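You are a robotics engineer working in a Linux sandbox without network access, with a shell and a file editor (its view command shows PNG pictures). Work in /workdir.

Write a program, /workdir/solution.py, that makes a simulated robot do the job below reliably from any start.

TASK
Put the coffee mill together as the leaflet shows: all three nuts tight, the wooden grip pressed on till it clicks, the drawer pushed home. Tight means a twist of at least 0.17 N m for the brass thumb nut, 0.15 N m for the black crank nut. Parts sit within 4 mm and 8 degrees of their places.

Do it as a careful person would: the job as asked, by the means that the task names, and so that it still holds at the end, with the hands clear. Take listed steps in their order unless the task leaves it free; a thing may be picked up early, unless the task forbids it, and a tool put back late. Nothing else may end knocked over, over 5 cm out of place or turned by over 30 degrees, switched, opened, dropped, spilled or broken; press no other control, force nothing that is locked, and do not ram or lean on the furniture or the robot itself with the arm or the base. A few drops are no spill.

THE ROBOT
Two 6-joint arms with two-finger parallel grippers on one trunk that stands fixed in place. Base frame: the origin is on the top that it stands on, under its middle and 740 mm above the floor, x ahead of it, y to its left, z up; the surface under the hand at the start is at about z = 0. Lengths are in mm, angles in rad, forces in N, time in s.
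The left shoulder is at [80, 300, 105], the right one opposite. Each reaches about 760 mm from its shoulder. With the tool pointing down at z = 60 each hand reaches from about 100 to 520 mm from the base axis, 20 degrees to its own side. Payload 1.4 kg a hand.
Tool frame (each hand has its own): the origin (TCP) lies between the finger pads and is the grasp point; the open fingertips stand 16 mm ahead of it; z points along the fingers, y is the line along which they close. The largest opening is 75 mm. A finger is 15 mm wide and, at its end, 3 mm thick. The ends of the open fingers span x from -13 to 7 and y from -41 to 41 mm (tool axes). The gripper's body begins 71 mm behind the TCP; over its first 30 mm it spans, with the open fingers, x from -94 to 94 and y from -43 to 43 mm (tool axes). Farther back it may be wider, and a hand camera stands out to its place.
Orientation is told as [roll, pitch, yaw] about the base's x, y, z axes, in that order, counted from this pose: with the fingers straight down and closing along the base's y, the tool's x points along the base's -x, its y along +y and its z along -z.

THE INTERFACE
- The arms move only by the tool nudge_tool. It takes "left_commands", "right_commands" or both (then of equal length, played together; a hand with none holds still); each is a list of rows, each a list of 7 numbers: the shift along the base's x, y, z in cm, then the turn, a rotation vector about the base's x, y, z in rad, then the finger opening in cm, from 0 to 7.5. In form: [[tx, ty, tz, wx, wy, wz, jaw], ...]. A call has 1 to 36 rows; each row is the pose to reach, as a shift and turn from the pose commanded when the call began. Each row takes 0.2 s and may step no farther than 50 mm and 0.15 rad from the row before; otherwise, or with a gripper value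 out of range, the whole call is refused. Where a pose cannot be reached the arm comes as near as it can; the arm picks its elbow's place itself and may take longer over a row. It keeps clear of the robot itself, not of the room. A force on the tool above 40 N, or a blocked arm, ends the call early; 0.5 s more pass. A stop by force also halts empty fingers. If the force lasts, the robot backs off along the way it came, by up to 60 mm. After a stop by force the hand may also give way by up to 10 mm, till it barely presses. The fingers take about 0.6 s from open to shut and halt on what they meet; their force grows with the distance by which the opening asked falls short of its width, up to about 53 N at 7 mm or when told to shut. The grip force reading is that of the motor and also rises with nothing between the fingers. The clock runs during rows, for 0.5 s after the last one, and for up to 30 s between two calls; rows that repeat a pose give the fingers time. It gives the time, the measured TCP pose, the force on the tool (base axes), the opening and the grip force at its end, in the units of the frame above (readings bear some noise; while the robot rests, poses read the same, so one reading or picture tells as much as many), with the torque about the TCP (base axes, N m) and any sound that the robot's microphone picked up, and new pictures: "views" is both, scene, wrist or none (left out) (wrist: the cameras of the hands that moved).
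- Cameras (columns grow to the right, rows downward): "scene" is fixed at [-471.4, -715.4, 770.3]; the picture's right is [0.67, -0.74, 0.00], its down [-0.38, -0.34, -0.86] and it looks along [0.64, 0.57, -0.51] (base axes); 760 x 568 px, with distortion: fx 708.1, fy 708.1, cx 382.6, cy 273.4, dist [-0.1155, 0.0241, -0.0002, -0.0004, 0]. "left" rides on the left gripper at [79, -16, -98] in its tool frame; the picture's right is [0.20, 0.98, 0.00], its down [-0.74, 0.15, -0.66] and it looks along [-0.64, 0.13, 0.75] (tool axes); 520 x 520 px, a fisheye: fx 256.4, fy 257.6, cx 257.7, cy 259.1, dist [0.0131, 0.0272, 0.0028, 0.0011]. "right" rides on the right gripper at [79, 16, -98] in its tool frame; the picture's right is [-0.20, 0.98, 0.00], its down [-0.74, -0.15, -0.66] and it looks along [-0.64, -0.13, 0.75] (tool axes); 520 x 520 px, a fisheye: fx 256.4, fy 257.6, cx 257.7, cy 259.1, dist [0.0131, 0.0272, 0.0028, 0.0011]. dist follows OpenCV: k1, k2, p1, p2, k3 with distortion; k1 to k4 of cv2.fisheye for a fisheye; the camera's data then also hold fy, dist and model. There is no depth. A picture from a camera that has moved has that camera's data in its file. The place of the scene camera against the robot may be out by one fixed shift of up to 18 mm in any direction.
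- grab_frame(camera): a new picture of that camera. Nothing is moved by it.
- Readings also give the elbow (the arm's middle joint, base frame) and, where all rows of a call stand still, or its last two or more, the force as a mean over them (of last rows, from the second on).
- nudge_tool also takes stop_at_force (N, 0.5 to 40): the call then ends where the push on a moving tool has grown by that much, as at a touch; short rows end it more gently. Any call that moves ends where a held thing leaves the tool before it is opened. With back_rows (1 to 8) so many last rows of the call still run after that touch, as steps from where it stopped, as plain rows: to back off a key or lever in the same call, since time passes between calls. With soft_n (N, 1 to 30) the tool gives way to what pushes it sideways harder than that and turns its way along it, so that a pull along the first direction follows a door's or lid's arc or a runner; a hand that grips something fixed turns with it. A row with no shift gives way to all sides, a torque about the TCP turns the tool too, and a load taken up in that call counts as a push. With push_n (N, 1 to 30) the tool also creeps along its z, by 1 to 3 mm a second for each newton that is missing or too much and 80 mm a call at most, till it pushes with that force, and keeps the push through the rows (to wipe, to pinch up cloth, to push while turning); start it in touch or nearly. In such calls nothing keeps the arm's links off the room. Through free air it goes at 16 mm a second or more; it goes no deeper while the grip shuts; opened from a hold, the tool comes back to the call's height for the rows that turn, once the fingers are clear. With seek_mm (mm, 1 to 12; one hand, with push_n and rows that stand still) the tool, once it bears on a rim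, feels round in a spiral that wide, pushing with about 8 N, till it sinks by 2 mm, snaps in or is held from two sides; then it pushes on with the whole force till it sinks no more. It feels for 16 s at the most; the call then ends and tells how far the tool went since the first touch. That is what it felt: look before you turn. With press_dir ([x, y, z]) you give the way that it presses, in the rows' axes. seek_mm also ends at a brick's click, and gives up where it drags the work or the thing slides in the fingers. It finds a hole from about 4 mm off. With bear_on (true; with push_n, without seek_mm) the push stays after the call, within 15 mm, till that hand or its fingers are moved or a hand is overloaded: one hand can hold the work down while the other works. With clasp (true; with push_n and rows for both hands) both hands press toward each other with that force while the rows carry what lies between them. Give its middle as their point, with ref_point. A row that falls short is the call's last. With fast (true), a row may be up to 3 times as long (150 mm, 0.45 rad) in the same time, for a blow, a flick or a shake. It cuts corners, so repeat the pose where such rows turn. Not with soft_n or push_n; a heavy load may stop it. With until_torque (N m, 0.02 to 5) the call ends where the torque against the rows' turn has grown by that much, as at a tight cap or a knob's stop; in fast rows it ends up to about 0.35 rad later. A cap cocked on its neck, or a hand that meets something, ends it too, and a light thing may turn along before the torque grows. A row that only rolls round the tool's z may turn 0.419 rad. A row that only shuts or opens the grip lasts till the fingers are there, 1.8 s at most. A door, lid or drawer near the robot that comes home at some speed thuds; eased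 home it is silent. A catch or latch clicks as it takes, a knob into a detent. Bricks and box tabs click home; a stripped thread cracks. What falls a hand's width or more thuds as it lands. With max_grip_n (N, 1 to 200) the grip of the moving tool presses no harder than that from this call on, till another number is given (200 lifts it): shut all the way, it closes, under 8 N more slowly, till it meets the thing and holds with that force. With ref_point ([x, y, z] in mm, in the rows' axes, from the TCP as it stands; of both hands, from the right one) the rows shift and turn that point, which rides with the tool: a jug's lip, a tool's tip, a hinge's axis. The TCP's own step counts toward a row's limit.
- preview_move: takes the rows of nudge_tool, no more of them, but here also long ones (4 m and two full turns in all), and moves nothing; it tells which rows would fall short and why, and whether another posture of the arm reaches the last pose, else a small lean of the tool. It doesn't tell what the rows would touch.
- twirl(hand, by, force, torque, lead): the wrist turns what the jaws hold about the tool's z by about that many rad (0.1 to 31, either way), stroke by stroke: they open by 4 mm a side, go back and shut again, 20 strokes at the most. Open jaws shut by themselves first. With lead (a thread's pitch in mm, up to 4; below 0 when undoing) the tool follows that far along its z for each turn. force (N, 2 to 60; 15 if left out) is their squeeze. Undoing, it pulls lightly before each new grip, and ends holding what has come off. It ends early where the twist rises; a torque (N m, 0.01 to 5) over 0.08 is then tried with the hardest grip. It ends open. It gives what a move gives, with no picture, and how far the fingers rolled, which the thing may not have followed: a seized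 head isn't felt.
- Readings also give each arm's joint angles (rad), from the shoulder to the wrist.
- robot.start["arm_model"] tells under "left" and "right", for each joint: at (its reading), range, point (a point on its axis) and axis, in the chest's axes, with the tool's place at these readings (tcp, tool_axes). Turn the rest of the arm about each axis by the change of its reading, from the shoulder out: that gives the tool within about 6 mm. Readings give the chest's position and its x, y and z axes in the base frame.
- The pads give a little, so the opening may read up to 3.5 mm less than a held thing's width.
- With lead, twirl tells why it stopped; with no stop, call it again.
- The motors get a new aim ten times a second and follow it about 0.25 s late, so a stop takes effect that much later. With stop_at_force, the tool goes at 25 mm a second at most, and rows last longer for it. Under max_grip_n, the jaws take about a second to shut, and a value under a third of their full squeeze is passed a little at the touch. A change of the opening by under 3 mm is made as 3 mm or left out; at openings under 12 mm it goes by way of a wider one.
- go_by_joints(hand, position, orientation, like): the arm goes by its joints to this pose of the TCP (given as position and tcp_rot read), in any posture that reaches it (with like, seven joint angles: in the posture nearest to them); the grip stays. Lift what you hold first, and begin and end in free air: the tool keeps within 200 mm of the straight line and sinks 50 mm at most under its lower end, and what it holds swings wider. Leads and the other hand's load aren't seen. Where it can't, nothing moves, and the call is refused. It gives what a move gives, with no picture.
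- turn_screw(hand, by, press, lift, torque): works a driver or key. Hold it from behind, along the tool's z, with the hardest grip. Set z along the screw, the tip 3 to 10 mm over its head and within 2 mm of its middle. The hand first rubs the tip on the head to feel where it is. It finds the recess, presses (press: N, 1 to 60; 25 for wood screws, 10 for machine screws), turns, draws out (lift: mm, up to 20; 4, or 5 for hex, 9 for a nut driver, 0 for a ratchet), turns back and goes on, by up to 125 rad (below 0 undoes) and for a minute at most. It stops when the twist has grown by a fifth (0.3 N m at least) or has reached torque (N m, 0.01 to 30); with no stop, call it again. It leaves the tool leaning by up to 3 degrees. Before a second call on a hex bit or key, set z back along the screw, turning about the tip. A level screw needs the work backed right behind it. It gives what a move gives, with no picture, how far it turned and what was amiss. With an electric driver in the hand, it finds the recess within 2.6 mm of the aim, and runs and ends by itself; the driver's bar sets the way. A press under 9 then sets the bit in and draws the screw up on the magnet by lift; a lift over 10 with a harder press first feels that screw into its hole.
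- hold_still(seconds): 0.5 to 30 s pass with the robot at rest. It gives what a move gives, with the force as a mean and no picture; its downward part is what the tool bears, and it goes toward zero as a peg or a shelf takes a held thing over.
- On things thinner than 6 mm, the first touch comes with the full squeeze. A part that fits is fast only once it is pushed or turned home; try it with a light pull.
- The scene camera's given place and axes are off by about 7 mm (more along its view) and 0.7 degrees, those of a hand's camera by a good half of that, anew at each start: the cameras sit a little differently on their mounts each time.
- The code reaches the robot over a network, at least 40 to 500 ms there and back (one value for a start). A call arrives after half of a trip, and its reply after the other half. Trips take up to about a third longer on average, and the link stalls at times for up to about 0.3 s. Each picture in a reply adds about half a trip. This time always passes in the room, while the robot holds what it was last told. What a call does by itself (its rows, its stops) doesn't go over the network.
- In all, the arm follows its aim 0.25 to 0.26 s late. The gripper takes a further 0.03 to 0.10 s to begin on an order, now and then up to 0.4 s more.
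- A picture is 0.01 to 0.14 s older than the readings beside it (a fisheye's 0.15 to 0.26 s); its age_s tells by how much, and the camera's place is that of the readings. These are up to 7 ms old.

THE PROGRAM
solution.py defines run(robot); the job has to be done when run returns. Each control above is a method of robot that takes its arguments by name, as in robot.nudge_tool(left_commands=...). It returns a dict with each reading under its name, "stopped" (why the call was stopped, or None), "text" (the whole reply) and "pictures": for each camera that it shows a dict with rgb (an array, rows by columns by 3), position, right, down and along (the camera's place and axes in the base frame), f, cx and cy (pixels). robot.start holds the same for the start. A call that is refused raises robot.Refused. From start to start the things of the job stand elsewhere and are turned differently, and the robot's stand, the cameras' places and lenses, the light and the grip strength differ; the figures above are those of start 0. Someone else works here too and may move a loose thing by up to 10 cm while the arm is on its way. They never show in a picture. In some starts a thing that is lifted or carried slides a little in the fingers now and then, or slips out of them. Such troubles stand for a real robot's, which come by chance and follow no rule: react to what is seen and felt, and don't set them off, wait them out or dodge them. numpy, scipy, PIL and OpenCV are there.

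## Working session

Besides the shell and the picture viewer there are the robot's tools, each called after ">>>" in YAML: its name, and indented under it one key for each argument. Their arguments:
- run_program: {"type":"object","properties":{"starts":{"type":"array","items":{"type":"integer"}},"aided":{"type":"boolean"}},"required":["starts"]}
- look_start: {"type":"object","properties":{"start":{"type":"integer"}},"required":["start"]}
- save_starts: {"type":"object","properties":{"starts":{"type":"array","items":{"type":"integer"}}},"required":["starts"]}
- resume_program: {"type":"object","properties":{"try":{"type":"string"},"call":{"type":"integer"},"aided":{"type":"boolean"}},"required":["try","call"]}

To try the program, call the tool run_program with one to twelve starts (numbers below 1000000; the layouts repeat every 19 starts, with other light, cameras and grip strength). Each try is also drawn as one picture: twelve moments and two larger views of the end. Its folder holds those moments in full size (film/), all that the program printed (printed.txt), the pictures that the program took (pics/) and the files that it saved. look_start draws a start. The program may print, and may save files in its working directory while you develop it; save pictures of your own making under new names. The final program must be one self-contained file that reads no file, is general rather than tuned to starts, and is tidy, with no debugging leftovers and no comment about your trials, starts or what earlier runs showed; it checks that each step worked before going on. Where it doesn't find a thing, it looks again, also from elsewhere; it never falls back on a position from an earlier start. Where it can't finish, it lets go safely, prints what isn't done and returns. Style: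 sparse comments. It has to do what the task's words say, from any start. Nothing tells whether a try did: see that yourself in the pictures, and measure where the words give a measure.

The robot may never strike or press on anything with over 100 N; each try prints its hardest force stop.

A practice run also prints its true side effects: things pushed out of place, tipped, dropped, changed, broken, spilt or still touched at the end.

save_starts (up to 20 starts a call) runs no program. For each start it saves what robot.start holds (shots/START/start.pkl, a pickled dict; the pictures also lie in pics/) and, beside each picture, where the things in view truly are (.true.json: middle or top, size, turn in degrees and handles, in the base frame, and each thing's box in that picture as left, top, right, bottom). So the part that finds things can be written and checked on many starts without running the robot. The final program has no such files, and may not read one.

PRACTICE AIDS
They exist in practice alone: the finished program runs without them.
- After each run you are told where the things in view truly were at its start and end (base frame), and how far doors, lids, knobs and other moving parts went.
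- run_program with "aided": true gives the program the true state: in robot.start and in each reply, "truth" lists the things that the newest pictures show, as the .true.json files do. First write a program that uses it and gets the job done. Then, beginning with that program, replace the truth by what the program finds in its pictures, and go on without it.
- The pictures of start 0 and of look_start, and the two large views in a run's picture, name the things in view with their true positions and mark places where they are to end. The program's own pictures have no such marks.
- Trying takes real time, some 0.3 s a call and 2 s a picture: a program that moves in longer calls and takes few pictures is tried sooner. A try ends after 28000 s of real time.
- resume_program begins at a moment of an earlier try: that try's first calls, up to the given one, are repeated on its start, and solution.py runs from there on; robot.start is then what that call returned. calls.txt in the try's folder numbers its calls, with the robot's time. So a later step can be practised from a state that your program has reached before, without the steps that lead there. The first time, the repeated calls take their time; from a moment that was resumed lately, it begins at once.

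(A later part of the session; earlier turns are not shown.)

```bash
cd /workdir/dev; cat survey.py find.py
```

```text
# Heading from the shoulder, distance, height, tilt, lean and roll of the right hand; the left one mirrors them.
SURVEY = [(0, 290, 200, 14, 0, 0), (-12, 170, 195, 12, 0, 0), (15, 210, 195, 10, -6, -75), (22, 330, 195, 18, -8, -60),
          (38, 400, 190, 24, 0, 0), (48, 330, 205, 38, 12, 20), (58, 240, 200, 12, 0, 0), (45, 260, 195, 10, 8, 70),
          (12, 300, 195, 14, 10, 65)]
UNKNOWN = [block(-300, 900, -900, 900, -50, 0), block(100, 420, -200, 520, 0, 125), block(480, 900, -300, 420, 0, 270)]
HAND_PLAY = vec(2, 2, 1.5, 0.007, 0.007, 0.007)
HELD_PLAY = vec(1.5, 0.4, 1.0, 0.015, 0.08, 0.02)
PIVOTS = dict(spindle=(0, 0, 0), crank=(0, 0, 6))
Sight = namedtuple('Sight', 'view score')
LOOSE = 'hopper drawer cover dish spindle ring crank washer nut1 nut2 cap bush grip'.split()


def survey_pose(side, heading, distance, height, tilt, lean, roll):
    s = 1 if side == 'right' else -1
    heading, tilt, lean, roll = np.radians([s * heading, tilt, s * lean, s * roll])
    return pose(rz(heading) @ ry(-tilt) @ rx(lean) @ DOWN @ rz(-roll),
                shoulder(side) * [1, 1, 0] + rz(heading) @ vec(distance, 0, height))


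def parked(side):
    return vec(0.75 if side == 'left' else -0.75, -0.25, 1.55, 1.2, 0, 0)


def middle(name, T):
    return apply(T, SHAPES[kind(name)].middle)


def tilt_of(T):
    return np.arccos(np.clip(T[2, 2], -1, 1))


def tidy(name, T):
    """A round thing's pose with its y axis level."""
    if LOOKS[kind(name)][2]:
        return T
    return pose(rz(np.arctan2(T[1, 2], T[0, 2])) @ ry(tilt_of(T)), T[:3, 3])


class Lookout:
    """Both arms, and what their cameras find."""

    def __init__(self, robot):
        self.robot, self.readings = robot, dict(robot.start)
        self.arms = [Arm(robot, side, self.readings) for side in ('right', 'left')]
        self.world = None

    def other(self, arm):
        return self.arms[arm is self.arms[0]]

    def scene(self, *without):
        return self.world.fixed() + self.world.bulk(*without) if self.world else UNKNOWN

    def obstacles(self, arm, *without):
        return Obstacles(self.scene(arm.held, *without) + self.other(arm).as_obstacles())

    def park(self, arm):
        if np.abs(arm.q - parked(arm.side)).max() > 0.1:
            arm.travel(parked(arm.side), self.obstacles(arm))

    def use(self, arm):
        self.park(self.other(arm))
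        return arm

    def nearest(self, point):
        return min(self.arms, key=lambda arm: np.linalg.norm(point - shoulder(arm.side)))

    def sweep(self, arm):
        self.use(arm)
        views = []
        for k, place in enumerate(SURVEY):
            arm.jaw = (75, 50, 30)[k % 3]
            q = arm.solve(survey_pose(arm.side, *place))
            if margin(q) > 0 and arm.route(q, self.obstacles(arm)):
                arm.travel(q, self.obstacles(arm), look=True)
                views.append(arm.snap())
        return views

    def survey(self):
        first = [arm.view() for arm in self.arms]
        for arm in self.arms:
            arm.play([vec(-10, 0, 12, 0, 0, 0), vec(-20, 0, 40, 0, -0.12, 0), vec(-30, 0, 70, 0, -0.24, 0)])
        views = []
        for arm, view in zip(self.arms, first):
            seen = [view] + self.sweep(arm)
            fit_mount(arm, seen[:7])
            views += map(arm.prepare, seen)
        marks = [(SHAPES['board'], T) for T in rough_calibration(views, self.arms)]
        world = World(calibrate(views, self.arms, marks, (8, 5, 3, 2))[0])
        mills = search('body', views, world, *world.region())
        if not mills:
            raise Trouble('the mill was not found')
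        marks = [(SHAPES['board'], T) for T in world.boards] + [(SHAPES['body'], mills[0].pose)]
        *boards, mill = calibrate(views, self.arms, marks, (10, 8, 5, 3, 2, 2))[0]
        world = World(boards)
        world.put_mill(face_studs(flat(*mill[:2, 3], heading_of(mill)), best_views(views, middle('body', mill), 14)))
        for view in views:
            view.screens = [(SHAPES['body'], inv(view.C) @ world.things['body'])]
        world.things['leaflet'] = find_leaflet(views, world).pose
        for name in LOOSE:
            found = search(kind(name), views, world, *world.region(), hints=[world.cup] * (name == 'spindle'))
            #D note(name, found and (found[0].edge, middle(name, found[0].pose), np.degrees(tilt_of(found[0].pose))))
            if found and found[0].edge > 0.33:
                world.things[name] = tidy(name, found[0].pose)
        self.world = world
        self.face_drawer(views)

    def face_drawer(self, views):
        """Settles on which of its two possible sides the mill has the drawer's opening."""
        ways = [self.world.things['body'] @ pose(rz(turn)) for turn in (0, np.pi)]
        for attempt in range(5):
            votes = [(shows_opening(T, view), k) for k, T in enumerate(ways) for view in views]
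            votes = [k if seen else 1 - k for seen, k in votes if seen is not None]
            if votes:
                return self.world.put_mill(ways[int(np.mean(votes) > 0.5)])
            T = min(ways, key=lambda T: -T[0, 1])
            point = apply(T, (0, -75, 22))
            arm = self.nearest(point) if attempt % 2 == 0 else self.other(self.nearest(point))
            views = [self.look_at(arm, point, views[-1:], lambda eye: 12 * max(0.55 - facing(T, eye), 0))]
        raise Trouble("the drawer's opening was not found")

    def look_at(self, arm, point, before=(), rate=lambda eye: 0):
        """A picture of a point, from a place unlike those of the views before."""
        def cost(option):
            alike = [unit(option[2] - point) @ unit(view.C[:3, 3] - point) for view in before]
            return option[0] + rate(option[2]) + 12 * max([a - 0.8 for a in alike] + [0])

        obstacles = self.obstacles(self.use(arm))
        for _, q, _ in sorted(look_poses(arm, point, obstacles), key=cost)[:6]:
            arm.jaw = arm.jaw if arm.held else 75
            if arm.route(q, obstacles):
                arm.travel(q, obstacles, look=True)
                return self.observe(arm).view
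        raise Trouble(f'the {arm.side} hand cannot look there')

    def observe(self, arm, boards=True, slip=0.5, **free):
        """Takes a picture and fits to it the hand's place, the mill's, the held part's, and those of the free things.

        Each free thing comes with how far it may have moved."""
        world, before = self.world, arm.drift
        arm.drift = np.eye(4)
        view, tool = arm.picture(), arm.tool
        mill, part, hand = world.things['body'], inv(arm.grasp), tool[:3, 3]
        seats = {name: seat for name, seat in dict(world.fitted, body=np.eye(4)).items() if world.shows(name)}
        loose = {name: world.things[name] for name in free if name not in seats}
        marks = [*(('board', T) for T in world.boards), ('cup', shifted(world.cup, -BOARD * UP))] * boards
        names = [*seats, *loose, *(name for name, _ in marks), *[arm.held] * bool(arm.held)]
        slots = {name: slice(16 + 6 * k, 22 + 6 * k) for k, name in enumerate(free)}

        def own(name, T, x):
            return moved(T, x[slots[name]], apply(T, PIVOTS.get(name, SHAPES[kind(name)].middle))) if name in free else T

        def state(x):
            base = moved(mill, (*x[6:8], 0, 0, 0, x[8]))
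            things = [own(name, base @ seat, x) for name, seat in seats.items()] + [own(name, T, x) for name, T in loose.items()]
            return moved(np.eye(4), x, hand), things, moved(part, x[9:15], vec(0, 0, 6))

        def poses(x):
            drift, things, in_hand = state(x)
            inward, held = inv(drift @ view.C), inv(arm.mount) @ in_hand
            held[:3, 3] *= 1 + x[15]
            return [inward @ T for T in things + [T for _, T in marks]] + [held] * bool(arm.held)

        size = 0.25 / SHAPES[kind(arm.held)].radius if arm.held else 1
        prior = np.concatenate([HAND_PLAY, (3, 3, 0.02), HELD_PLAY * slip, [size], *free.values()])
        start = np.r_[change(tool, before @ tool) * 0.7, np.zeros(len(prior) - 6)]
        found = fit([(view, SHAPES[kind(name)]) for name in names], poses, prior, start, (9, 6, 4, 2, 2))
        arm.drift, things, in_hand = state(found.x)
        arm.grasp, view.C = inv(in_hand), arm.drift @ view.C
        world.update(dict(zip(names, things)))
        view.screens = [(SHAPES['body'], inv(view.C) @ world.things['body']), (SHAPES['cup'], inv(view.C) @ shifted(world.cup, -BOARD * UP))]
        score = {name: value if seen > 15 else None for name, value, seen in zip(names, found.score, found.seen)}
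        #D note('obs', found.x[:6], 'mill', found.x[6:9], *([arm.held, found.x[9:15], found.x[15] * 100] if arm.held else []), *[(n, found.x[k]) for n, k in slots.items()], ' '.join('%s:%d' % (n[:3], v * 100) for n, v in score.items() if v is not None))
        #D last = arm.held or (list(free) or [0])[-1]
        #D last and show(view, {**{n: world.things[n] for n in [*seats, *loose] if n != last}, last: arm.part if arm.held else world.things[last]}, 'obs')
        return Sight(view, score)

    def locate(self, name, arm=None):
        """Looks for a loose thing where it was, then round about, then all over the table."""
        world, views = self.world, []
        T = world.things.get(name)
        if T is not None:
            centre = middle(name, T)
            arm = arm or self.nearest(centre)
            for reach in (45, 130, 130):
                views.append(self.look_at(arm, centre, views))
                found = search(kind(name), views, world.without(name), centre - reach, centre + reach, [T], 5)
                #D note('locate', name, [(round(f.edge, 2), round(f.merit, 1), int(np.degrees(tilt_of(f.pose)))) for f in found[:4]])
                #D found and show(views[-1], {name: found[0].pose}, 'locate')
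                if found and found[0].edge > 0.37:
                    world.things[name] = tidy(name, found[0].pose)
                    return world.things[name]
        world.things.pop(name, None)
        for arm in self.arms:
            views += map(arm.prepare, self.sweep(arm))
        found = search(kind(name), views, world, *world.region())
        if not found or found[0].edge < 0.33:
            raise Trouble(f'the {kind(name)} was not found')
        world.things[name] = tidy(name, found[0].pose)
        return world.things[name]
# Colour against the table's as (light, red, blue): the mean, then the lower triangle of its spread.
MATERIALS = dict(
    table=(-0.06, 0.00, 0.00, 0.25, 0.000, 0.030, 0.003, 0.010, 0.020),
    board=(0.27, 0.325, -0.08, 0.19, -0.014, 0.020, 0.024, -0.014, 0.025),
    beech=(-0.27, 0.44, -0.22, 0.30, -0.037, 0.036, 0.058, -0.058, 0.056),
    maple=(0.09, 0.41, -0.23, 0.20, -0.014, 0.020, 0.035, -0.020, 0.028),
    walnut=(-0.50, 0.53, -0.11, 0.27, -0.021, 0.040, 0.062, -0.047, 0.041),
    copper=(-0.85, 0.82, -0.58, 0.46, -0.153, 0.093, 0.141, -0.059, 0.139),
    brass=(-0.13, 0.43, -0.74, 0.36, -0.075, 0.041, 0.230, -0.115, 0.114),
    black=(-0.80, 0.22, 0.15, 0.28, -0.005, 0.028, 0.012, -0.017, 0.032),
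    steel=(-0.30, 0.26, 0.04, 0.33, -0.028, 0.045, 0.061, -0.070, 0.039),
    white=(0.36, 0.22, 0.12, 0.29, -0.011, 0.024, 0.020, -0.015, 0.024))

# Materials, the tilts at which it can rest, and its symmetry about z (degrees).
LOOKS = dict(
    body=(['walnut'], [0], 90), leaflet=(['white'], [0], 360), dish=(['black', 'white'], [0], 0),
    hopper=(['copper'], [0], 180), drawer=(['beech', 'maple', 'walnut'], [0], 360), cover=(['black'], [0, 180], 0),
    spindle=(['steel', 'black', 'white'], [0], 0), ring=(['steel', 'black', 'white'], [0, 180, 22], 0), crank=(['steel', 'white'], [0], 360),
    nut=(['brass'], [0, 180, 90, 54], 0), washer=(['brass'], [0], 0), cap=(['black'], [0, 180, 96, 60], 0),
    bush=(['white'], [0, 180, 90, 63], 0), grip=(['maple'], [0, 78, 54], 0))

Found = namedtuple('Found', 'pose merit edge colour')


def material_map(view, names):
    if view.materials is None:
        c = view.colour[:368].transpose(2, 0, 1)
        odds = []
        for light, red, blue, a, b, d, e, f, g in MATERIALS.values():
            u = (c[2] - light) / a
            v = (c[0] - red - b * u) / d
            w = (c[1] - blue - e * u - f * v) / g
            odds.append(np.float32(1 / (a * d * g)) / (1 + (u * u + v * v + w * w) / 5) ** 4)
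        view.materials = dict(zip(MATERIALS, (odds / (sum(odds) + 0.5)).astype(np.float16)))
    return sum(view.materials[name].astype(np.float32) for name in names)


def share(views, names, P):
    """How much of these materials the views see at the points; what the mill hides is left out."""
    total, weight = np.zeros((2, *P.shape[:-1]))
    for view in views:
        L = apply(inv(view.C), P)
        uv, far = view.lens.project(L), np.linalg.norm(L, axis=-1)
        w = view.sees(uv, far) * (200 / far) ** 3
        total += w * sample(material_map(view, names), uv)
        weight += w if 'walnut' in names else w * (1 - 0.8 * sample(material_map(view, ['walnut']), uv))
    return total / (weight + 0.02)


@lru_cache(None)
def probes(name):
    """Points within the thing, and points just beside it."""
    shape = SHAPES[name]
    gap = 3 + shape.radius / 20
    P = np.random.default_rng(1).uniform(shape.low - 2 * gap, np.minimum(shape.high, [300, 300, 110]) + 2 * gap, (60000, 3))
    off = Obstacles(BULK[name]).distances(P).min(0)
    within = shape.inside(P) & (P[:, 2] < 110)
    return P[within][:90], P[(off > gap) & (off < 2 * gap)][:130]


def rests(name):
    """The ways it can lie on a level top, its middle above the origin."""
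    shape, (_, tilts, period) = SHAPES[name], LOOKS[name]
    for tilt in tilts:
        span = period if tilt in (0, 180) else 360
        for yaw in np.arange(0, max(span, 1), np.clip(420 / shape.radius, 4, 24)):
            R = rz(np.radians(yaw)) @ ry(np.radians(tilt))
            yield (tilt, yaw // 90), pose(R, [*-(R @ shape.middle)[:2], -(shape.corners @ R[2]).min()])


def best_views(views, point, count):
    near = [(np.linalg.norm(point - v.C[:3, 3]), k) for k, v in enumerate(views)]
    return [views[k] for far, k in sorted(near) if views[k].sees(views[k].pixels(point), far - 10)
            and not any(shape.hides(apply(inv(views[k].C @ U), [point]), inv(U)[:3, 3])[0] for shape, U in views[k].screens)][:count]


def refine(name, T, views, prior, reaches=(5, 3, 2)):
    shape = SHAPES[name]
    about, inward = apply(T, shape.middle), [inv(view.C) for view in views]
    f = fit([(view, shape) for view in views], lambda x: [Ci @ moved(T, x, about) for Ci in inward], prior, reaches=reaches)
    T = moved(T, f.x, about)
    within, beside = (apply(T, P) for P in probes(name))
    colour = share(views, LOOKS[name][0], within).mean() - 0.5 * share(views, LOOKS[name][0], beside).mean()
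    edge = (f.score * f.seen).sum() / (f.seen.sum() + 10)
    odd = np.sum((f.x / prior)[2:5] ** 2)
    return Found(T, (edge - 0.2) * np.sqrt(f.seen.sum()) * np.sqrt(max(colour, 0.01)) * np.exp(-odd / 60), edge, colour)


def columns(low, high, step):
    return np.stack(np.meshgrid(np.arange(low[0], high[0], step), np.arange(low[1], high[1], step), [0.0], indexing='ij'), -1)[:, :, 0]


def hot_spots(name, views, world, low, high, count):
    """Places where the thing's colour fills its footprint but not the surroundings."""
    radius, (within, beside) = SHAPES[name].radius, probes(name)
    cell = max(radius / 14, 4)
    grid = columns(low, high, cell)
    grid[..., 2] = world.support(grid) + within[:, 2].mean()
    colour, heat = share(views, LOOKS[name][0], grid).astype(np.float32), 0
    bins = (np.arange(-int(radius / cell) - 4, int(radius / cell) + 6) - 0.5) * cell
    for _, T in rests(name):
        inner, outer = (np.histogram2d(*apply(T, P)[:, :2].T, bins)[0] for P in (within, beside))
        outer *= inner == 0
        kernel = cv2.GaussianBlur(inner / inner.sum() - outer / outer.sum(), (3, 3), 0.5)
        heat = np.maximum(heat, cv2.filter2D(colour, -1, kernel, borderType=cv2.BORDER_REPLICATE))
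    heat *= world.taken(name).distances(grid.reshape(-1, 3)).min(0).reshape(heat.shape) > within[:, :2].std(0).min()
    spots, least = [], 0.2 * heat.max()
    while len(spots) < count and heat.max() > least:
        spots.append(grid.reshape(-1, 3)[heat.argmax()])
        heat[np.linalg.norm((grid - spots[-1])[..., :2], axis=2) < 0.8 * radius] = 0
    return spots


def guesses_at(name, views, world, centre):
    """Resting poses near a spot, rated by colour: the best of each tilt and heading."""
    shape, (within, beside) = SHAPES[name], probes(name)
    cell = float(np.clip(shape.radius / 14, 2.5, 10))
    play = int(shape.radius * 0.3 / cell + 3)
    half, rise = play + int((1.1 * shape.radius + 7) / cell + 1), max(cell, 4)
    floor = columns(centre - half * cell, centre + (half + 0.5) * cell, cell)
    heights = np.arange(0, min(shape.high[2], 110) + 30, rise)
    volume = share(views, LOOKS[name][0], floor[:, :, None] + heights[:, None] * UP)
    at = np.argwhere(np.ones((2 * play + 1,) * 2)) + half - play
    ground, best = world.support(floor[at[:, 0], at[:, 1]]), {}
    for group, T in rests(name):
        score = 0
        for P, sign in ((apply(T, within), 1), (apply(T, beside), -0.8)):
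            P = P[P[:, 2] > 0]
            i = np.clip(at[:, None] + np.rint(P[:, :2] / cell).astype(int), 0, 2 * half)
            k = np.minimum(np.rint((ground[:, None] + P[:, 2]) / rise).astype(int), len(heights) - 1)
            score = score + sign * volume[i[..., 0], i[..., 1], k].mean(1)
        k = score.argmax()
        if score[k] > best.get(group, (-1,))[0]:
            best[group] = score[k], shifted(T, floor[tuple(at[k])] + ground[k] * UP)
    return sorted(best.values(), key=lambda guess: -guess[0] - 0.25 * (abs(guess[1][2, 2]) > 0.99))


def search(name, views, world, low, high, hints=(), spots=10):
    """The poses between two corners on the table at which the thing may lie, best first."""
    shape, found = SHAPES[name], []
    reaches = (12, 8, 5, 3, 2) if shape.radius > 70 else (6, 4, 2)

    def tried(T, near):
        f = refine(name, T, near[:5], world.leeway(name, T), reaches)
        if np.mean(world.taken(name).distances(apply(f.pose, probes(name)[0])).min(0) < -1) > 0.15:
            return 0
        found.append(f)
        return f.edge

    for T in hints:
        near = best_views(views, apply(T, shape.middle), 5)
        if near:
            tried(T, near)
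    for centre in hot_spots(name, views, world, low, high, spots):
        near = best_views(views, centre, 8)
        guesses = guesses_at(name, near, world, centre) if near else []
        best = 0
        for k, (score, T) in enumerate(guesses[:16]):
            if score > 0.1 and (k < 4 or best > 0.25):
                best = max(best, tried(T, near))
        if best > 0.5:
            break
    return sorted(found, key=lambda f: -f.merit)


def find_leaflet(views, world):
    """It stands beyond the boards, where the table's colour gives way to its white."""
    mid, cell = (world.boards[0][:3, 3] + world.boards[1][:3, 3]) / 2, 6.0
    grid = columns(mid + [60, -420, 0], mid + [420, 420, 0], cell)
    votes = (0.5 - share(views, ['table', 'board'], grid)).astype(np.float32)
    around, best = columns([-40 * cell] * 2, [40.5 * cell] * 2, cell), []
    for yaw in np.arange(-2.3, -0.8, 0.04):
        x, y, _ = np.moveaxis(around @ rz(yaw), -1, 0)
        under, about = (np.abs(x) < 210) & (np.abs(y - 20) < 20), (np.abs(x) < 240) & (np.abs(y) < 40)
        score = cv2.filter2D(votes, -1, (2.0 * under - about).astype(np.float32) / about.sum(), borderType=cv2.BORDER_CONSTANT)
        best.append((score.max(), *grid.reshape(-1, 3)[score.argmax(), :2], yaw))
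    score, *place = max(best)
    T = flat(*place) @ pose(p=(0, 96.5, 0))
    return refine('leaflet', T, best_views(views, apply(T, (0, -96, 20)), 10), vec(8, 8, 0.5, 0.003, 0.003, 0.04), (8, 5, 3))


def face_studs(T, views):
    """Of the mill's two ways to stand square, the one whose studs the views show."""
    def rating(U):
        f = fit([(view, SHAPES['body']) for view in views], lambda x: [inv(view.C) @ moved(U, x) for view in views],
                [1, 1, 0.5, 0.003, 0.003, 0.01], reaches=(3, 2))
        return (f.score - 0.3) @ f.seen

    return max((T, T @ pose(rz(np.pi / 2))), key=rating)


def facing(T, eye):
    return unit(apply(inv(T), eye) - [0, -57, 22])[1] * -1


def shows_opening(T, view):
    """Whether the mill's side at -y has the drawer's opening; None if the view cannot tell."""
    middle, sides = ([(x, -57.2, z) for x in xs for z in (15, 19, 23)] for xs in ((-14, -7, 0, 7, 14), (-48, -40, 40, 48)))
    uv = [view.pixels(apply(T, P)) for P in (middle, sides)]
    if facing(T, view.C[:3, 3]) < 0.3 or not all(view.sees(a).all() for a in uv):
        return None
    inner, outer = (np.median(sample(view.colour, a)[:, 0]) for a in uv)
    #D note('opening', inner, outer)
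    return None if outer < 0.3 or 0.06 < outer - inner < 0.13 else bool(outer - inner > 0.1)
```

```bash
cd /workdir/dev; cat calib.py off.py t9.py mont.py; ls ../runs; ls ../runs/021*; cat ../runs/021*/log.txt | cut -c1-260 | head -70
```

```text
def fit_mount(arm, views):
    """Finds the camera's place on the hand from the outlines of the fingers."""
    mirror = np.diag([1.0, -1, 1, 1])
    fingers = [M @ pose(p=(0, view.gap / 2, 0)) for view in views for M in (np.eye(4), mirror)]
    found = fit([(view, FINGER) for view in views for _ in range(2)], lambda x: [inv(moved(arm.mount, x)) @ U for U in fingers],
                [3, 2, 3, 0.007, 0.007, 0.007], reaches=(14, 10, 7, 5, 3, 2, 2))
    arm.mount = moved(arm.mount, found.x)
    return found


def is_table(view):
    red, blue, _ = view.colour.transpose(2, 0, 1)
    return view.valid & (np.abs(red) < 0.11) & (np.abs(blue) < 0.12)


def is_board(view):
    red, blue, light = view.colour.transpose(2, 0, 1)
    return view.valid & (np.abs(red - 0.34) < 0.09) & (np.abs(blue + 0.1) < 0.11) & (light > -0.25)


def flat(x, y, yaw, z=0.0):
    return pose(rz(yaw), (x, y, z))


def rough_boards(views):
    """The two boards' places (x, y, yaw) by colour alone."""
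    cell = 5.0
    grid = np.stack(np.meshgrid(np.arange(-40, 620, cell), np.arange(-600, 700, cell), [BOARD], indexing='ij'), -1)[:, :, 0]
    votes, count = np.zeros((2, *grid.shape[:2]), np.float32)
    for view in views:
        uv = view.pixels(grid)
        weight = view.sees(uv) * (300 / np.linalg.norm(grid - view.C[:3, 3], axis=2)) ** 3
        wood, table = (sample(mask.astype(np.float32), uv) for mask in (is_board(view), is_table(view)))
        votes += weight * (wood - table)
        count += weight
    votes /= count + 0.3
    around = np.stack(np.meshgrid(*[np.arange(-32, 33) * cell] * 2, indexing='ij'), -1)
    boards = []
    for _ in range(2):
        best = []
        for yaw in np.arange(-np.pi, 0, 0.06):
            inside = (np.abs(around @ rz(yaw)[:2, :2]) < [120, 100]).all(-1).astype(np.float32)
            score = cv2.filter2D(votes, -1, inside / inside.sum(), borderType=cv2.BORDER_CONSTANT)
            best.append((score.max(), *grid.reshape(-1, 3)[score.argmax(), :2], yaw))
        score, *place = max(best)
        if score < 0.15:
            raise Trouble('the two boards were not found')
        votes[(np.abs(apply(inv(flat(*place)), grid)[..., :2]) < [130, 110]).all(-1)] = -1
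        boards.append(place)
    return np.array(boards)


def cameras(views, arms, x):
    n = len(CALIBRATION_SPREAD)
    theta = {arm: x[k * n:(k + 1) * n] for k, arm in enumerate(arms)}
    return [real_pose(view.arm.side, view.q, theta[view.arm]) @ view.arm.mount for view in views]


def adopt(views, arms, x):
    for arm, theta in zip(arms, np.split(x[:len(arms) * len(CALIBRATION_SPREAD)], len(arms))):
        arm.theta = theta
    for view, C in zip(views, cameras(views, arms, x)):
        view.C = C


def rough_calibration(views, arms):
    """Brings the borders between wood and table, as all views see them, onto two rectangles."""
    boards, rays, square = rough_boards(views), [], np.ones((5, 5), np.uint8)
    for view in views:
        wood, table = (cv2.morphologyEx(m.astype(np.uint8), cv2.MORPH_OPEN, square) for m in (is_board(view), is_table(view)))
        uv = np.argwhere(cv2.dilate(wood, square) & cv2.dilate(table, square))[::12, ::-1]
        rays.append(view.lens.rays(uv[np.linalg.norm(view.on_plane(uv, 4) - view.C[:3, 3], axis=1) < 520]))

    def misses(x):
        rims = [flat(*place) for place in boards + x[-6:].reshape(2, 3)]
        found = []
        for C, ray in zip(cameras(views, arms, x), rays):
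            d = ray @ C[:3, :3].T
            far = (5 - C[2, 3]) / d[:, 2]
            off = np.array([(np.abs(apply(inv(T), C[:3, 3] + d * far[:, None])[:, :2]) - [120, 100]).max(1) for T in rims])
            found.append(off.min(0) * 300 / far)
        return np.concatenate(found)

    spread_ = np.r_[np.tile(CALIBRATION_SPREAD, len(arms)), [30, 30, 0.15] * 2]
    x = np.zeros(len(spread_))
    for width in np.geomspace(30, 3, 12):
        r = misses(x)
        J = np.array([misses(x + 1e-4 * e) - r for e in np.diag(spread_)]).T / 1e-4
        w = 0.05 / (width ** 2 * (1 + (r / width) ** 2) ** 2)
        x -= spread_ * np.linalg.solve(J.T @ (J * w[:, None]) + np.eye(len(x)), J.T @ (w * r) + x / spread_)
    adopt(views, arms, x)
    return [flat(*place) for place in boards + x[-6:].reshape(2, 3)]


def calibrate(views, arms, marks, reaches):
    """Edge fit of both arms' errors and of the landmarks, given as (shape, pose); returns their new poses."""
    def places(x):
        return [moved(T, (dx, dy, 0, 0, 0, yaw)) for (_, T), (dx, dy, yaw) in zip(marks, x[-3 * len(marks):].reshape(-1, 3))]

    def poses(x):
        Ts = places(x)
        return [Ci @ T for Ci in map(inv, cameras(views, arms, x)) for T in Ts]

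    prior = np.r_[np.tile(CALIBRATION_SPREAD, len(arms)), [15, 15, 0.1] * len(marks)]
    start = np.r_[np.concatenate([arm.theta for arm in arms]), [0] * 3 * len(marks)]
    found = fit([(view, shape) for view in views for shape, _ in marks], poses, prior * 0.4, start, reaches)
    adopt(views, arms, found.x)
    return places(found.x), found
import json,pickle,glob,sys,os,time
D=os.path.dirname(os.path.abspath(__file__))
MODULES=[m for m in open(D+'/modules.txt').read().split() if os.path.exists(f'{D}/{m}.py')]
for _m in MODULES: exec(compile(open(f'{D}/{_m}.py').read(),f'{D}/{_m}.py','exec'))
from mont import mont
np.set_printoptions(precision=2,suppress=True,linewidth=170)
cv2.setNumThreads(1)
LOGS={int(f.split('start')[1].split('/')[0])%19:f for f in glob.glob(D+'/../runs/00[789]_start*/log.pkl')}
KIND={'coffee mill body':'body','ring burr':'ring','burr spindle':'spindle','copper hopper':'hopper','spindle bush':'bush','hopper cover':'cover','mill crank':'crank','brass washer':'washer','grounds drawer':'drawer','brass thumb nut':'nut','black crank nut':'cap','wooden crank grip':'grip','burr board':'burr board','crank board':'crank board','coffee mill leaflet':'leaflet','small ball dish':'dish'}
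class Fake:
    Refused=ValueError
    def __init__(s,start): s.start=start
def truths(replies):
    out={}
    for r in replies:
        for t in r.get('truth',[]):
            if t['name'] in KIND and not any(np.hypot(*(np.array(u['centre'])-t['centre'])[:2])<8 for u in out.get(KIND[t['name']],[])): out.setdefault(KIND[t['name']],[]).append(t)
    return out
def draw(view,objs,centre=None,half=None,size=520,gamma=1):
    C=view.C; Ts=[(s,inv(C)@T) for s,T in objs]
    if centre is None: c=vec(view.rgb.shape[1]/2,view.rgb.shape[0]/2); hp=c[0]
    else:
        c=view.lens.project(apply(inv(C),centre)); hp=half*view.lens.f[0]/np.linalg.norm(centre-C[:3,3])
    k=size/2/hp*(-1 if view.lens.fisheye else 1)
    A=np.array([[k,0,size/2-k*c[0]],[0,k,size/2-k*c[1]]])
    im=cv2.warpAffine((255*np.clip(view.rgb[...,::-1]/255,0,1)**gamma).astype(np.uint8),A,(size,size),flags=cv2.INTER_CUBIC)
    w=2 if abs(k)>2.5 else 1
    for s,T in Ts:
        l=view.outline(s,T,Ts)
        for (u,v),kd in zip(l.uv@A[:,:2].T+A[:,2],l.kind):
            if 0<=u<size-1 and 0<=v<size-1: im[int(v):int(v)+w,int(u):int(u)+w]=(255,0,255) if kd==2 else (255,255,0)
    return im
def note(*a): print(*a)
def load_job(path):
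    n,own,arms,world,rd=pickle.load(open(path,'rb')); rd['pictures']={s:dict(right=(1,0,0),down=(0,1,0),along=(0,0,1),position=(0,0,0)) for s in('left','right')}
    job=Job(Fake(rd)); vars(job).update(own); job.world=World(world['boards']); vars(job.world).update(world)
    for a,d in zip(job.arms,arms): vars(a).update(d)
    return job
from t2 import *
SEAT=dict(ring=(83.9,14),spindle=(59,52),hopper=(83.3,95),nut1=(88.6,20),nut2=(88.6,20),bush=(125.3,52),cover=(135.4,42),crank=(147.3,30),washer=(161,18),cap=(162.3,18),grip=(158.3,25))
for L in map(int,sys.argv[1:]):
    arms,views,tr,B,objs=calibrated(L); w=World(B); w.things['leaflet']=find_leaflet(views,w).pose; n=0
    for k,T in objs:
        if k=='nut': n+=1; k+=str(n)
        w.things[k]=T
    obs=lambda *no:{a:Obstacles(w.fixed()+w.bulk(*no)) for a in arms}; body=w.things['body']; print(L,body[:2,3].astype(int),end=' ')
    for name,(z,up) in SEAT.items():
        goal=body@pose(p=(0,0,z))
        if name=='hopper': goal=goal@pose(rz(np.pi/4))
        if kind(name)=='nut': goal=goal@pose(p=STUDS[int(name[3])-1])
        if name=='grip': goal=goal@pose(p=(85.2,0,0))
        o=obs(name); t0=time.time(); out=[]
        for a in arms:
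            best=None
            for g in sorted(grasps(kind(name),range(-20,61,10)),key=lambda g:g.cost):
                c,T=cheapest(spun(kind(name),goal,g.pose),lambda T:place_cost(a,T,g.width,o[a],UP*up))
                if c is not None: best=int(round(np.degrees(np.arccos(-T[2,2])))); break
            out.append('--' if best is None else str(best))
        print(name[:3],'/'.join(out),end=' | '); w.mark_fitted(name,goal)
    print()
import sys,cv2,numpy as np
def mont(ims,cols,out='/tmp/a.png',labels=None):
    h=max(i.shape[0] for i in ims); w=max(i.shape[1] for i in ims)
    rows=(len(ims)+cols-1)//cols
    M=np.zeros((rows*h,cols*w,3),np.uint8)
    for k,i in enumerate(ims):
        y,x=k//cols*h,k%cols*w
        M[y:y+i.shape[0],x:x+i.shape[1]]=i
        if labels: cv2.putText(M,str(labels[k]),(x+3,y+12),0,.42,(0,0,0),3); cv2.putText(M,str(labels[k]),(x+3,y+12),0,.42,(0,255,255),1)
    cv2.imwrite(out,M)
if __name__=='__main__':
    sc=float(sys.argv[1]); cols=int(sys.argv[2]); fs=sys.argv[3:]
    ims=[]
    for f in fs:
        i=cv2.imread(f)
        if i.shape[0]==520: i=cv2.rotate(i,cv2.ROTATE_180)
        ims.append(cv2.resize(i,None,fx=sc,fy=sc,interpolation=cv2.INTER_AREA if sc<1 else cv2.INTER_CUBIC))
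    mont(ims,cols,labels=[f.split('/')[-1][:-4] for f in fs])
002_start0
003_start0
004_start0
005_start0
005_start16
005_start3
006_start3
007_start0
007_start1
007_start2
007_start3
008_start954
008_start955
008_start956
008_start957
008_start958
008_start959
008_start960
008_start961
009_start962
009_start963
009_start964
009_start965
009_start966
009_start967
009_start968
010_start3
011_start3
012_start3
013_start3
014_start3
015_start3
015_start5
016_start3
017_start3
018_start3
019_start3
020_start3
021_start3
calls.txt
film
film.png
log.txt
o0178_locate.pkl
o0178_locate_nut1.png
o0180_obs.pkl
o0180_obs_nut1.png
o0187_obs.pkl
o0187_obs_nut1.png
o0188_obs.pkl
o0188_obs_nut1.png
pics
printed.txt
solution.py
state_0192_in.pkl
state_0289_tight.pkl
trace.txt
[178] obs [-1.05 -0.59  0.32][-0.3 -0.  -0.3] mill [-1.07 -0.8   0.  ] spi:36 hop:54 bod:42 boa:60
[178] locate nut1 [(0.45 1.90 0) (0.45 1.90 0) (0.45 1.80 0) (0.45 1.80 0)]
[178] plan nut1 left 1.75 14.93 15.00 [-2.26  0.   21.68]
[180] obs [-1.84 -1.4  -2.34][ 0.3 -0.3 -0.3] mill [0. 0. 0.] (nut1 [-0.28 -0.29  0.06][ 0.   0.2 -0. ]) nut:54
[185] gripped nut1 23.50 24.30 [-0.65  0.46 -0.02][ 0.3  0.2 -0.1]
[187] obs [-0.46 -0.21 -2.98][0.2 0.2 0.1] mill [ 1.03  0.48 -0.01] nut1 [-0.77  0.12 -0.31][-0.3 -1.7  0.1] 0.04 spi:31 hop:48 bod:25 nut:64
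[188] obs [-0.05 -0.03 -2.16][ 0.1 -0.1  0. ] mill [ 0.12  0.06 -0.01] nut1 [-0.02  0.01 -0.01][-0.   0.3  0. ] -0.02 spi:34 hop:49 bod:20 nut:55
[188]    off [-0.14  0.13  4.04][-0.2  0.2  0.5]
[190] ** down stopped in row 6 (le [ 0.45 -0.25  7.98] [-3.60 2.50 -1.80] 0.06 -0.59 23.50 ([([312.00 22.00 107.00] [97.00 117.00] 92.00 1)] [([269.00 71.00 49.00] -93.00)])
[191]    seek None [(the left tool went since the first touch [0.00 0.00 -2.30])] 385.40
[192] ** seek None [ 0.03 -0.98  2.68] [1.90 -1.10 9.20] -0.06 -0.59 23.50 ([([313.00 22.00 104.00] [95.00 114.00] 92.00 0)] [([269.00 71.00 49.00] -93.00)])
[192] ---- checkpoint in
[194] ** open None [-4.15 -1.1  -0.07] [-1.20 3.00 0.00] -0.02 -0.59 35.70 ([([313.00 22.00 105.00] [95.00 114.00] 92.00 0)] [([269.00 71.00 49.00] -93.00)])
[196] ** shut None [-4.46 -0.01 -0.26] [-1.20 0.30 -1.10] 0.01 -0.59 23.80 ([([313.00 22.00 105.00] [95.00 114.00] 91.00 0)] [([269.00 71.00 49.00] -93.00)])
[198] ** turn None [ 8.23  5.56 -0.92] [-2.70 2.50 2.00] 0.07 1.35 23.80 ([([313.00 22.00 104.00] [95.00 114.00] -20.00 0)] [([269.00 71.00 49.00] -93.00)])
[201] ** back None [-0.56  1.33  3.13] [2.70 -2.90 1.50] -0.06 -0.60 37.70 False
[203] ** turn None [6.2  3.04 2.85] [-2.60 3.20 -0.10] 0.06 1.28 24.50 False
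[208] ** turn None [5.75 2.14 2.97] [-4.00 3.30 0.70] 0.08 1.28 24.50 False
[213] ** turn None [5.46 2.35 2.96] [-2.30 3.00 -1.00] 0.05 1.28 24.10 False
[218] ** turn None [4.63 1.22 4.95] [1.90 -2.00 4.20] 0.04 1.33 24.10 ([([313.00 22.00 103.00] [93.00 112.00] -102.00 0)] [([269.00 71.00 49.00] -93.00)])
[220] ** back None [ 0.34 -0.24  3.94] [-2.60 3.20 -0.30] -0.09 -0.58 38.40 False
[222] ** turn None [7.58 3.66 1.9 ] [-3.60 3.40 0.30] 0.07 1.33 24.50 False
[226] ** turn None [5.08 0.99 4.13] [-2.30 1.80 -0.10] 0.07 1.33 23.80 False
[231] ** turn None [5.3  1.46 2.52] [-2.80 3.70 0.20] 0.05 1.28 24.10 False
[236] ** turn None [4.64 1.01 2.93] [-1.90 3.60 -0.30] 0.07 1.33 24.50 ([([313.00 22.00 102.00] [92.00 111.00] 176.00 0)] [([269.00 71.00 49.00] -93.00)])
[238] ** back None [ 0.95 -1.14  3.02] [-3.50 2.50 -1.20] -0.03 -0.57 38.40 False
[240] ** turn None [5.32 1.49 2.11] [-1.10 4.00 0.60] 0.04 1.32 24.10 False
[245] ** turn None [6.43 3.25 0.87] [-3.10 4.20 -0.30] 0.07 1.30 24.10 False
[250] ** turn None [5.18 1.56 2.54] [-2.80 2.90 0.00] 0.05 1.28 24.50 False
[255] ** turn None [5.43 1.9  1.37] [-0.30 1.60 1.60] 0.10 1.33 24.10 ([([313.00 22.00 101.00] [91.00 110.00] 99.00 0)] [([269.00 71.00 49.00] -93.00)])
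[257] ** back None [-0.02 -0.04  1.51] [-2.20 2.80 -1.70] -0.04 -0.57 38.10 False
[259] ** turn None [5.52 1.59 1.67] [-4.10 3.50 0.00] 0.04 1.33 24.10 False
[264] ** turn None [6.23 2.95 1.25] [2.60 -1.10 3.40] 0.08 1.30 24.50 False
[269] ** turn None [5.57 2.96 0.97] [-0.80 1.70 -0.30] 0.08 1.30 23.80 False
[274] ** turn None [5.77 2.38 0.51] [0.30 0.40 1.30] 0.06 1.34 24.50 ([([313.00 22.00 99.00] [90.00 109.00] 19.00 0)] [([269.00 71.00 49.00] -93.00)])
[276] ** back None [ 0.26  0.64 -0.23] [-3.50 1.90 -0.80] -0.05 -0.57 38.40 False
[278] ** turn None [ 6.28  2.56 -0.43] [-3.10 3.40 0.50] 0.08 1.32 24.50 False
[283] ** turn None [6.64 3.53 0.11] [-3.00 3.40 0.00] 0.03 1.29 24.10 False
[289] ** turn stopped in row 18 (l [ 6.99  5.36 -0.58] [2.60 -2.60 3.00] -0.06 1.21 24.10 ([([313.00 22.00 98.00] [89.00 108.00] 78.00 0)] [([269.00 71.00 49.00] -93.00)])
[289] ---- checkpoint tight
[292] ** tight None [ 6.72  4.47 -0.9 ] [0.30 1.10 1.40] 0.15 1.21 23.50 ([([313.00 22.00 98.00] [89.00 108.00] 78.00 0)] [([269.00 71.00 49.00] -93.00)])
[293] ** tight None [ 6.74  4.39 -0.98] [-2.20 2.20 0.20] 0.29 1.23 23.50 False
[294] ** tight None [ 6.95  4.31 -1.05] [-2.60 3.40 -0.20] 0.31 1.27 23.50 False
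[295] ** tight None [ 7.05  4.33 -0.94] [0.30 0.50 1.10] 0.30 1.30 23.50 False
[296] ** tight None [ 7.18  4.14 -1.08] [-3.70 5.00 -0.90] 0.33 1.33 23.50 False
[297] ** tight None [ 6.71  4.16 -1.  ] [-0.90 3.50 -0.20] 0.38 1.37 23.50 False
[298] ** tight None [ 7.01  4.27 -1.03] [-2.90 3.10 0.30] 0.42 1.40 23.50 False
[300] ** tight None [ 7.04  4.   -0.96] [-2.70 4.60 0.60] 0.37 1.44 23.50 ([([313.00 22.00 98.00] [89.00 108.00] 66.00 0)] [([269.00 71.00 49.00] -93.00)])
[301] ** tight None [ 7.35  3.9  -1.08] [-3.60 3.70 0.10] 0.48 1.47 23.50 False
[302] ** tight None [ 7.29  3.52 -1.39] [-2.80 5.10 -0.30] 0.51 1.50 23.50 False
[303] ** tight None [ 7.4   3.53 -1.48] [0.00 -0.40 3.00] 0.54 1.53 23.50 False
[304] ** tight None [ 7.53  3.44 -1.44] [-3.90 5.20 -0.20] 0.53 1.56 23.80 False
[305] ** tight None [ 7.56  3.35 -1.59] [-3.80 5.10 0.10] 0.58 1.60 23.80 False
[306] ** tight None [ 7.59  3.27 -1.68] [-3.90 4.90 0.60] 0.62 1.63 23.80 False
[308] ** tight None [ 8.52  3.   -1.39] [-3.00 4.10 0.90] 0.48 1.71 24.10 ([([313.00 22.00 98.00] [89.00 108.00] 57.00 0)] [([269.00 71.00 49.00] -93.00)])
[309] ** tight None [ 9.25  2.82 -1.36] [-2.90 3.80 0.10] 0.47 1.77 24.10 False
[310] ** tight None [10.01  2.34 -0.86] [2.20 -0.30 6.40] 0.32 1.85 24.10 False
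[311] ** tight None [11.47  1.96 -1.05] [-2.10 5.00 0.30] 0.21 1.94 24.10 False
[312] ** tight None [12.25  1.17 -1.01] [0.60 3.20 1.70] 0.17 2.02 23.80 False
[313] ** tight out of reach [12.57  0.97 -1.  ] [0.60 3.90 3.00] 0.11 2.04 23.80 False
```

View /workdir/start0/pics/000_scene.png

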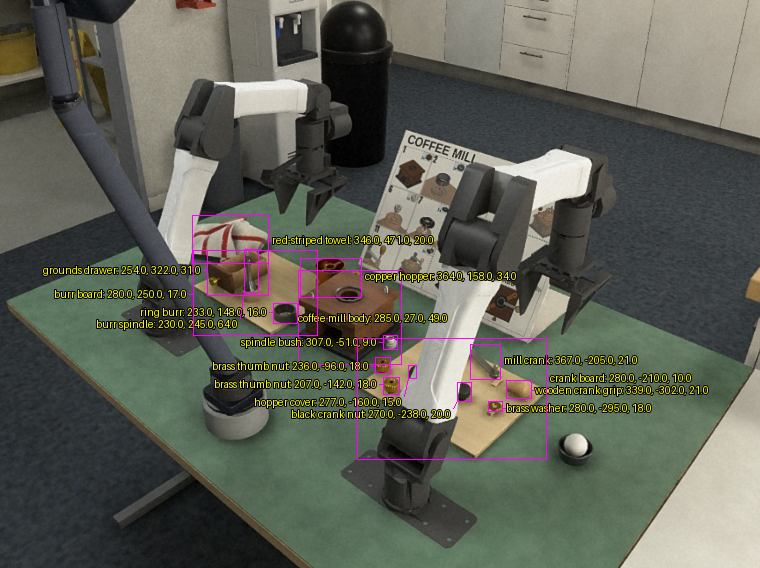

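```bash
cd /workdir; cat runs/021*/printed.txt | cut -c1-600; tail -5 runs/021*/calls.txt | cut -c1-200; cat runs/012*/log.txt | cut -c1-230 | tail -42; ls runs/012*/ | head -80 | tr '\n' ' '; ls pics | head
```

```text
309 676.5 s nudge_tool
310 677.3 s nudge_tool
311 678.1 s nudge_tool
312 678.9 s nudge_tool
313 679.8 s nudge_tool
[40] nut1 (0.55 [ 227.29 -181.48   17.84] 0.14)
[40] nut2 (0.55 [340.76 -46.63  17.95] 0.48)
[40] cap (0.51 [280.57 -43.1   20.04] 1.62)
[40] bush (0.66 [ 184.51 -180.18   17.09] 3.19)
[40] grip (0.63 [ 406.32 -168.95   12.54] 78.30)
[42] opening 0.29 0.48
[42] ---- checkpoint ring
[44] locate ring [(np.float64(0.66), np.float64(5.6), 0), (np.float64(0.66), np.float64(5.5), 0), (np.float64(0.65), np.float64(4.5), 0), (np.float64(0.64), np.float64(4.4), 0)]
[44] plan ring left 2.13 10.16 10.00
[46] pre-grasp ring 0.61 [ 0.07 -0.1  -0.13][-0.3  0.3  0. ]
[56] gripped ring 42.80 43.40 [-0.3   1.49  0.18][ 0.3 -0.3  0.4]
[59] measure ring [ 0.05 -0.41  1.72  0.01  0.01 -0.01 -1.21  0.04 -0.52 -0.    0.02  0.  ] [0.57 0.45] [605 197] [0.09 0.08 0.15][18.5  7.8 26.6]
[61] measure ring [ 0.14  0.22  0.4  -0.    0.    0.   -0.02 -0.04 -0.01  0.   -0.02 -0.  ] [0.61 0.52] [552 198] [0.08 0.08 0.14][14.2  6.2 19.5]
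[67] down ring stopped in row 6 (left hand): the force on the tool changed by as much as was asked; the commanded pose now lies on the row's line, as far along as the tool got [0.13 0.34 0.39][ 0.2 -0.   0. ] [-2.1, 3.3, -2.5]
[68] measure ring [ 0.54  0.33 -0.73  0.    0.    0.   -0.05  0.07 -0.31 -0.    0.04 -0.  ] [0.59 0.51] [510 183] [0.08 0.08 0.14][15.   6.4 20.2]
[68]    at [-0.    0.27  1.58][2.1 1.2 0.1]
[71] ---- checkpoint spindle
[73] locate spindle [(np.float64(0.35), np.float64(1.5), 0), (np.float64(0.31), np.float64(1.1), 0), (np.float64(0.16), np.float64(-0.3), 3)]
[75] locate spindle [(np.float64(0.41), np.float64(3.1), 0), (np.float64(0.36), np.float64(2.5), 1), (np.float64(0.12), np.float64(-0.7), 1), (np.float64(0.08), np.float64(-0.9), 4)]
[77] locate spindle [(np.float64(0.4), np.float64(3.8), 0), (np.float64(0.36), np.float64(3.0), 0), (np.float64(0.22), np.float64(0.1), 0), (np.float64(0.11), np.float64(-0.8), 4)]
[115] plan spindle left 0.76 10.38 9.42
[117] pre-grasp spindle 0.41 [ 3.79  1.8  -0.1 ][ 0.5 -1.5  1.5]
[123] gripped spindle 9.20 9.80 [-0.23 -0.61  0.23][-0.  -0.3 -0.5]
[126] measure spindle [-0.23  0.16 -0.03  0.   -0.    0.    1.05  0.58 -0.22  0.01  0.02  0.01] [0.47 0.61 0.33] [132 461 147] [0.1  0.1  0.27 0.67 0.13 0.63]
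[128] measure spindle [-0.08  0.69  0.14 -0.    0.    0.   -0.89  0.11 -0.42 -0.01 -0.05  0.01] [0.47 0.62 0.35] [147 480 145] [0.1  0.09 0.24][22.7  5.9 22.3]
[135] measure spindle [-0.51 -0.62  0.59 -0.   -0.   -0.01  0.8  -0.1   0.22  0.01  0.05  0.  ] [0.47 0.58 0.41] [162 388 131] [0.09 0.08 0.19][23.2  5.7 21.5]
[141] down spindle stopped in row 7 (left hand): the force on the tool changed by as much as was asked; the commanded pose now lies on the row's line, as far along as the tool got [ 1.03 -0.59  1.03][-0.4 -0.6  0. ] [-3.1, 3.6, -1
[142] measure spindle [ 0.9   0.21 -0.9   0.   -0.    0.01  0.06 -0.17  0.02  0.   -0.    0.  ] [0.44 0.59 0.46] [156 482 122] [0.09 0.08 0.17][22.   5.8 21.4]
[142]    at [ 0.02 -0.64  1.9 ][-0.8 -0.4 -0.6]
[145] ---- checkpoint hopper
[147] locate hopper [(np.float64(0.49), np.float64(5.9), 0), (np.float64(0.49), np.float64(5.9), 0), (np.float64(0.33), np.float64(2.7), 0), (np.float64(0.31), np.float64(2.2), 0)]
[147] plan hopper left 0.78 20.13 19.58
[149] pre-grasp hopper 0.56 [-0.08 -1.08 -0.55][-0.3 -0.  -0.2]
[156] gripped hopper 60.90 60.40 [1.61 0.63 0.58][ 0.2 -0.4  0.2]
[159] measure hopper [-0.09 -0.58 -0.04  0.    0.   -0.    0.12 -0.18  0.09 -0.    0.01 -0.01] [0.33 0.28 0.61 0.53] [ 60   6 390 621] [0.15 0.15 0.4 ][5.2 3.5 8.7]
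[161] measure hopper [ 0.4   0.32  0.07  0.   -0.   -0.   -0.   -0.01 -0.01 -0.    0.   -0.  ] [0.37 0.16 0.63 0.52] [ 63  10 380 621] [0.13 0.14 0.35][5.2 3.4 8.4]
[164] measure hopper [-0.49 -0.04  0.43 -0.01 -0.   -0.    0.01 -0.   -0.06 -0.   -0.   -0.  ] [0.41 0.01 0.57 0.51] [ 68  11 424 619] [0.12 0.11 0.29][5.3 3.4 8.5]
[166] measure hopper [ 0.17  0.36 -0.19 -0.    0.    0.    0.04 -0.05 -0.08 -0.   -0.    0.  ] [0.37 0.15 0.66 0.5 ] [  5  73 388 587] [0.1  0.09 0.21][5.1 3.6 8.6]
[172] down hopper stopped in row 10 (left hand): the force on the tool changed by as much as was asked; the commanded pose now lies on the row's line, as far along as the tool got [-0.68  0.01 -0.35][-0.3 -0.2 -0.2] [-2.0, 3.1, -1
[173] measure hopper [ 0.21  0.1  -0.7   0.   -0.    0.    0.11  0.05 -0.23 -0.    0.    0.  ] [0.01 0.25 0.66 0.53] [  1  95 372 559] [0.09 0.08 0.2 ][5.  3.6 8.7]
[173]    at [-0.58  0.6   0.55][-0.3 -0.  -0.4]
[176] ---- checkpoint end
calls.txt film film.png log.txt o0044_locate.pkl o0044_locate_ring.png o0046_pregrasp.pkl o0046_pregrasp_ring.png o0059_measure.pkl o0059_measure_ring.png o0061_measure.pkl o0061_measure_ring.png o0068_measure.pkl o0068_measure_ring.png o0071_after.pkl o0071_after_ring.png o0073_locate.pkl o0073_locate_spindle.png o0075_locate.pkl o0075_locate_spindle.png o0077_locate.pkl o0077_locate_spindle.png o0117_pregrasp.pkl o0117_pregrasp_spindle.png o0126_measure.pkl o0126_measure_spindle.png o0128_measure.pkl o0128_measure_spindle.png o0135_measure.pkl o0135_measure_spindle.png o0142_measure.pkl o0142_measure_spindle.png o0145_after.pkl o0145_after_spindle.png o0147_locate.pkl o0147_locate_hopper.png o0149_pregrasp.pkl o0149_pregrasp_hopper.png o0159_measure.pkl o0159_measure_hopper.png o0161_measure.pkl o0161_measure_hopper.png o0164_measure.pkl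 o0164_measure_hopper.png o0166_measure.pkl o0166_measure_hopper.png o0173_measure.pkl o0173_measure_hopper.png o0176_after.pkl o0176_after_hopper.png pics printed.txt solution.py state_0042_ring.pkl state_0071_spindle.pkl state_0145_hopper.pkl state_0176_end.pkl trace.txt 
```

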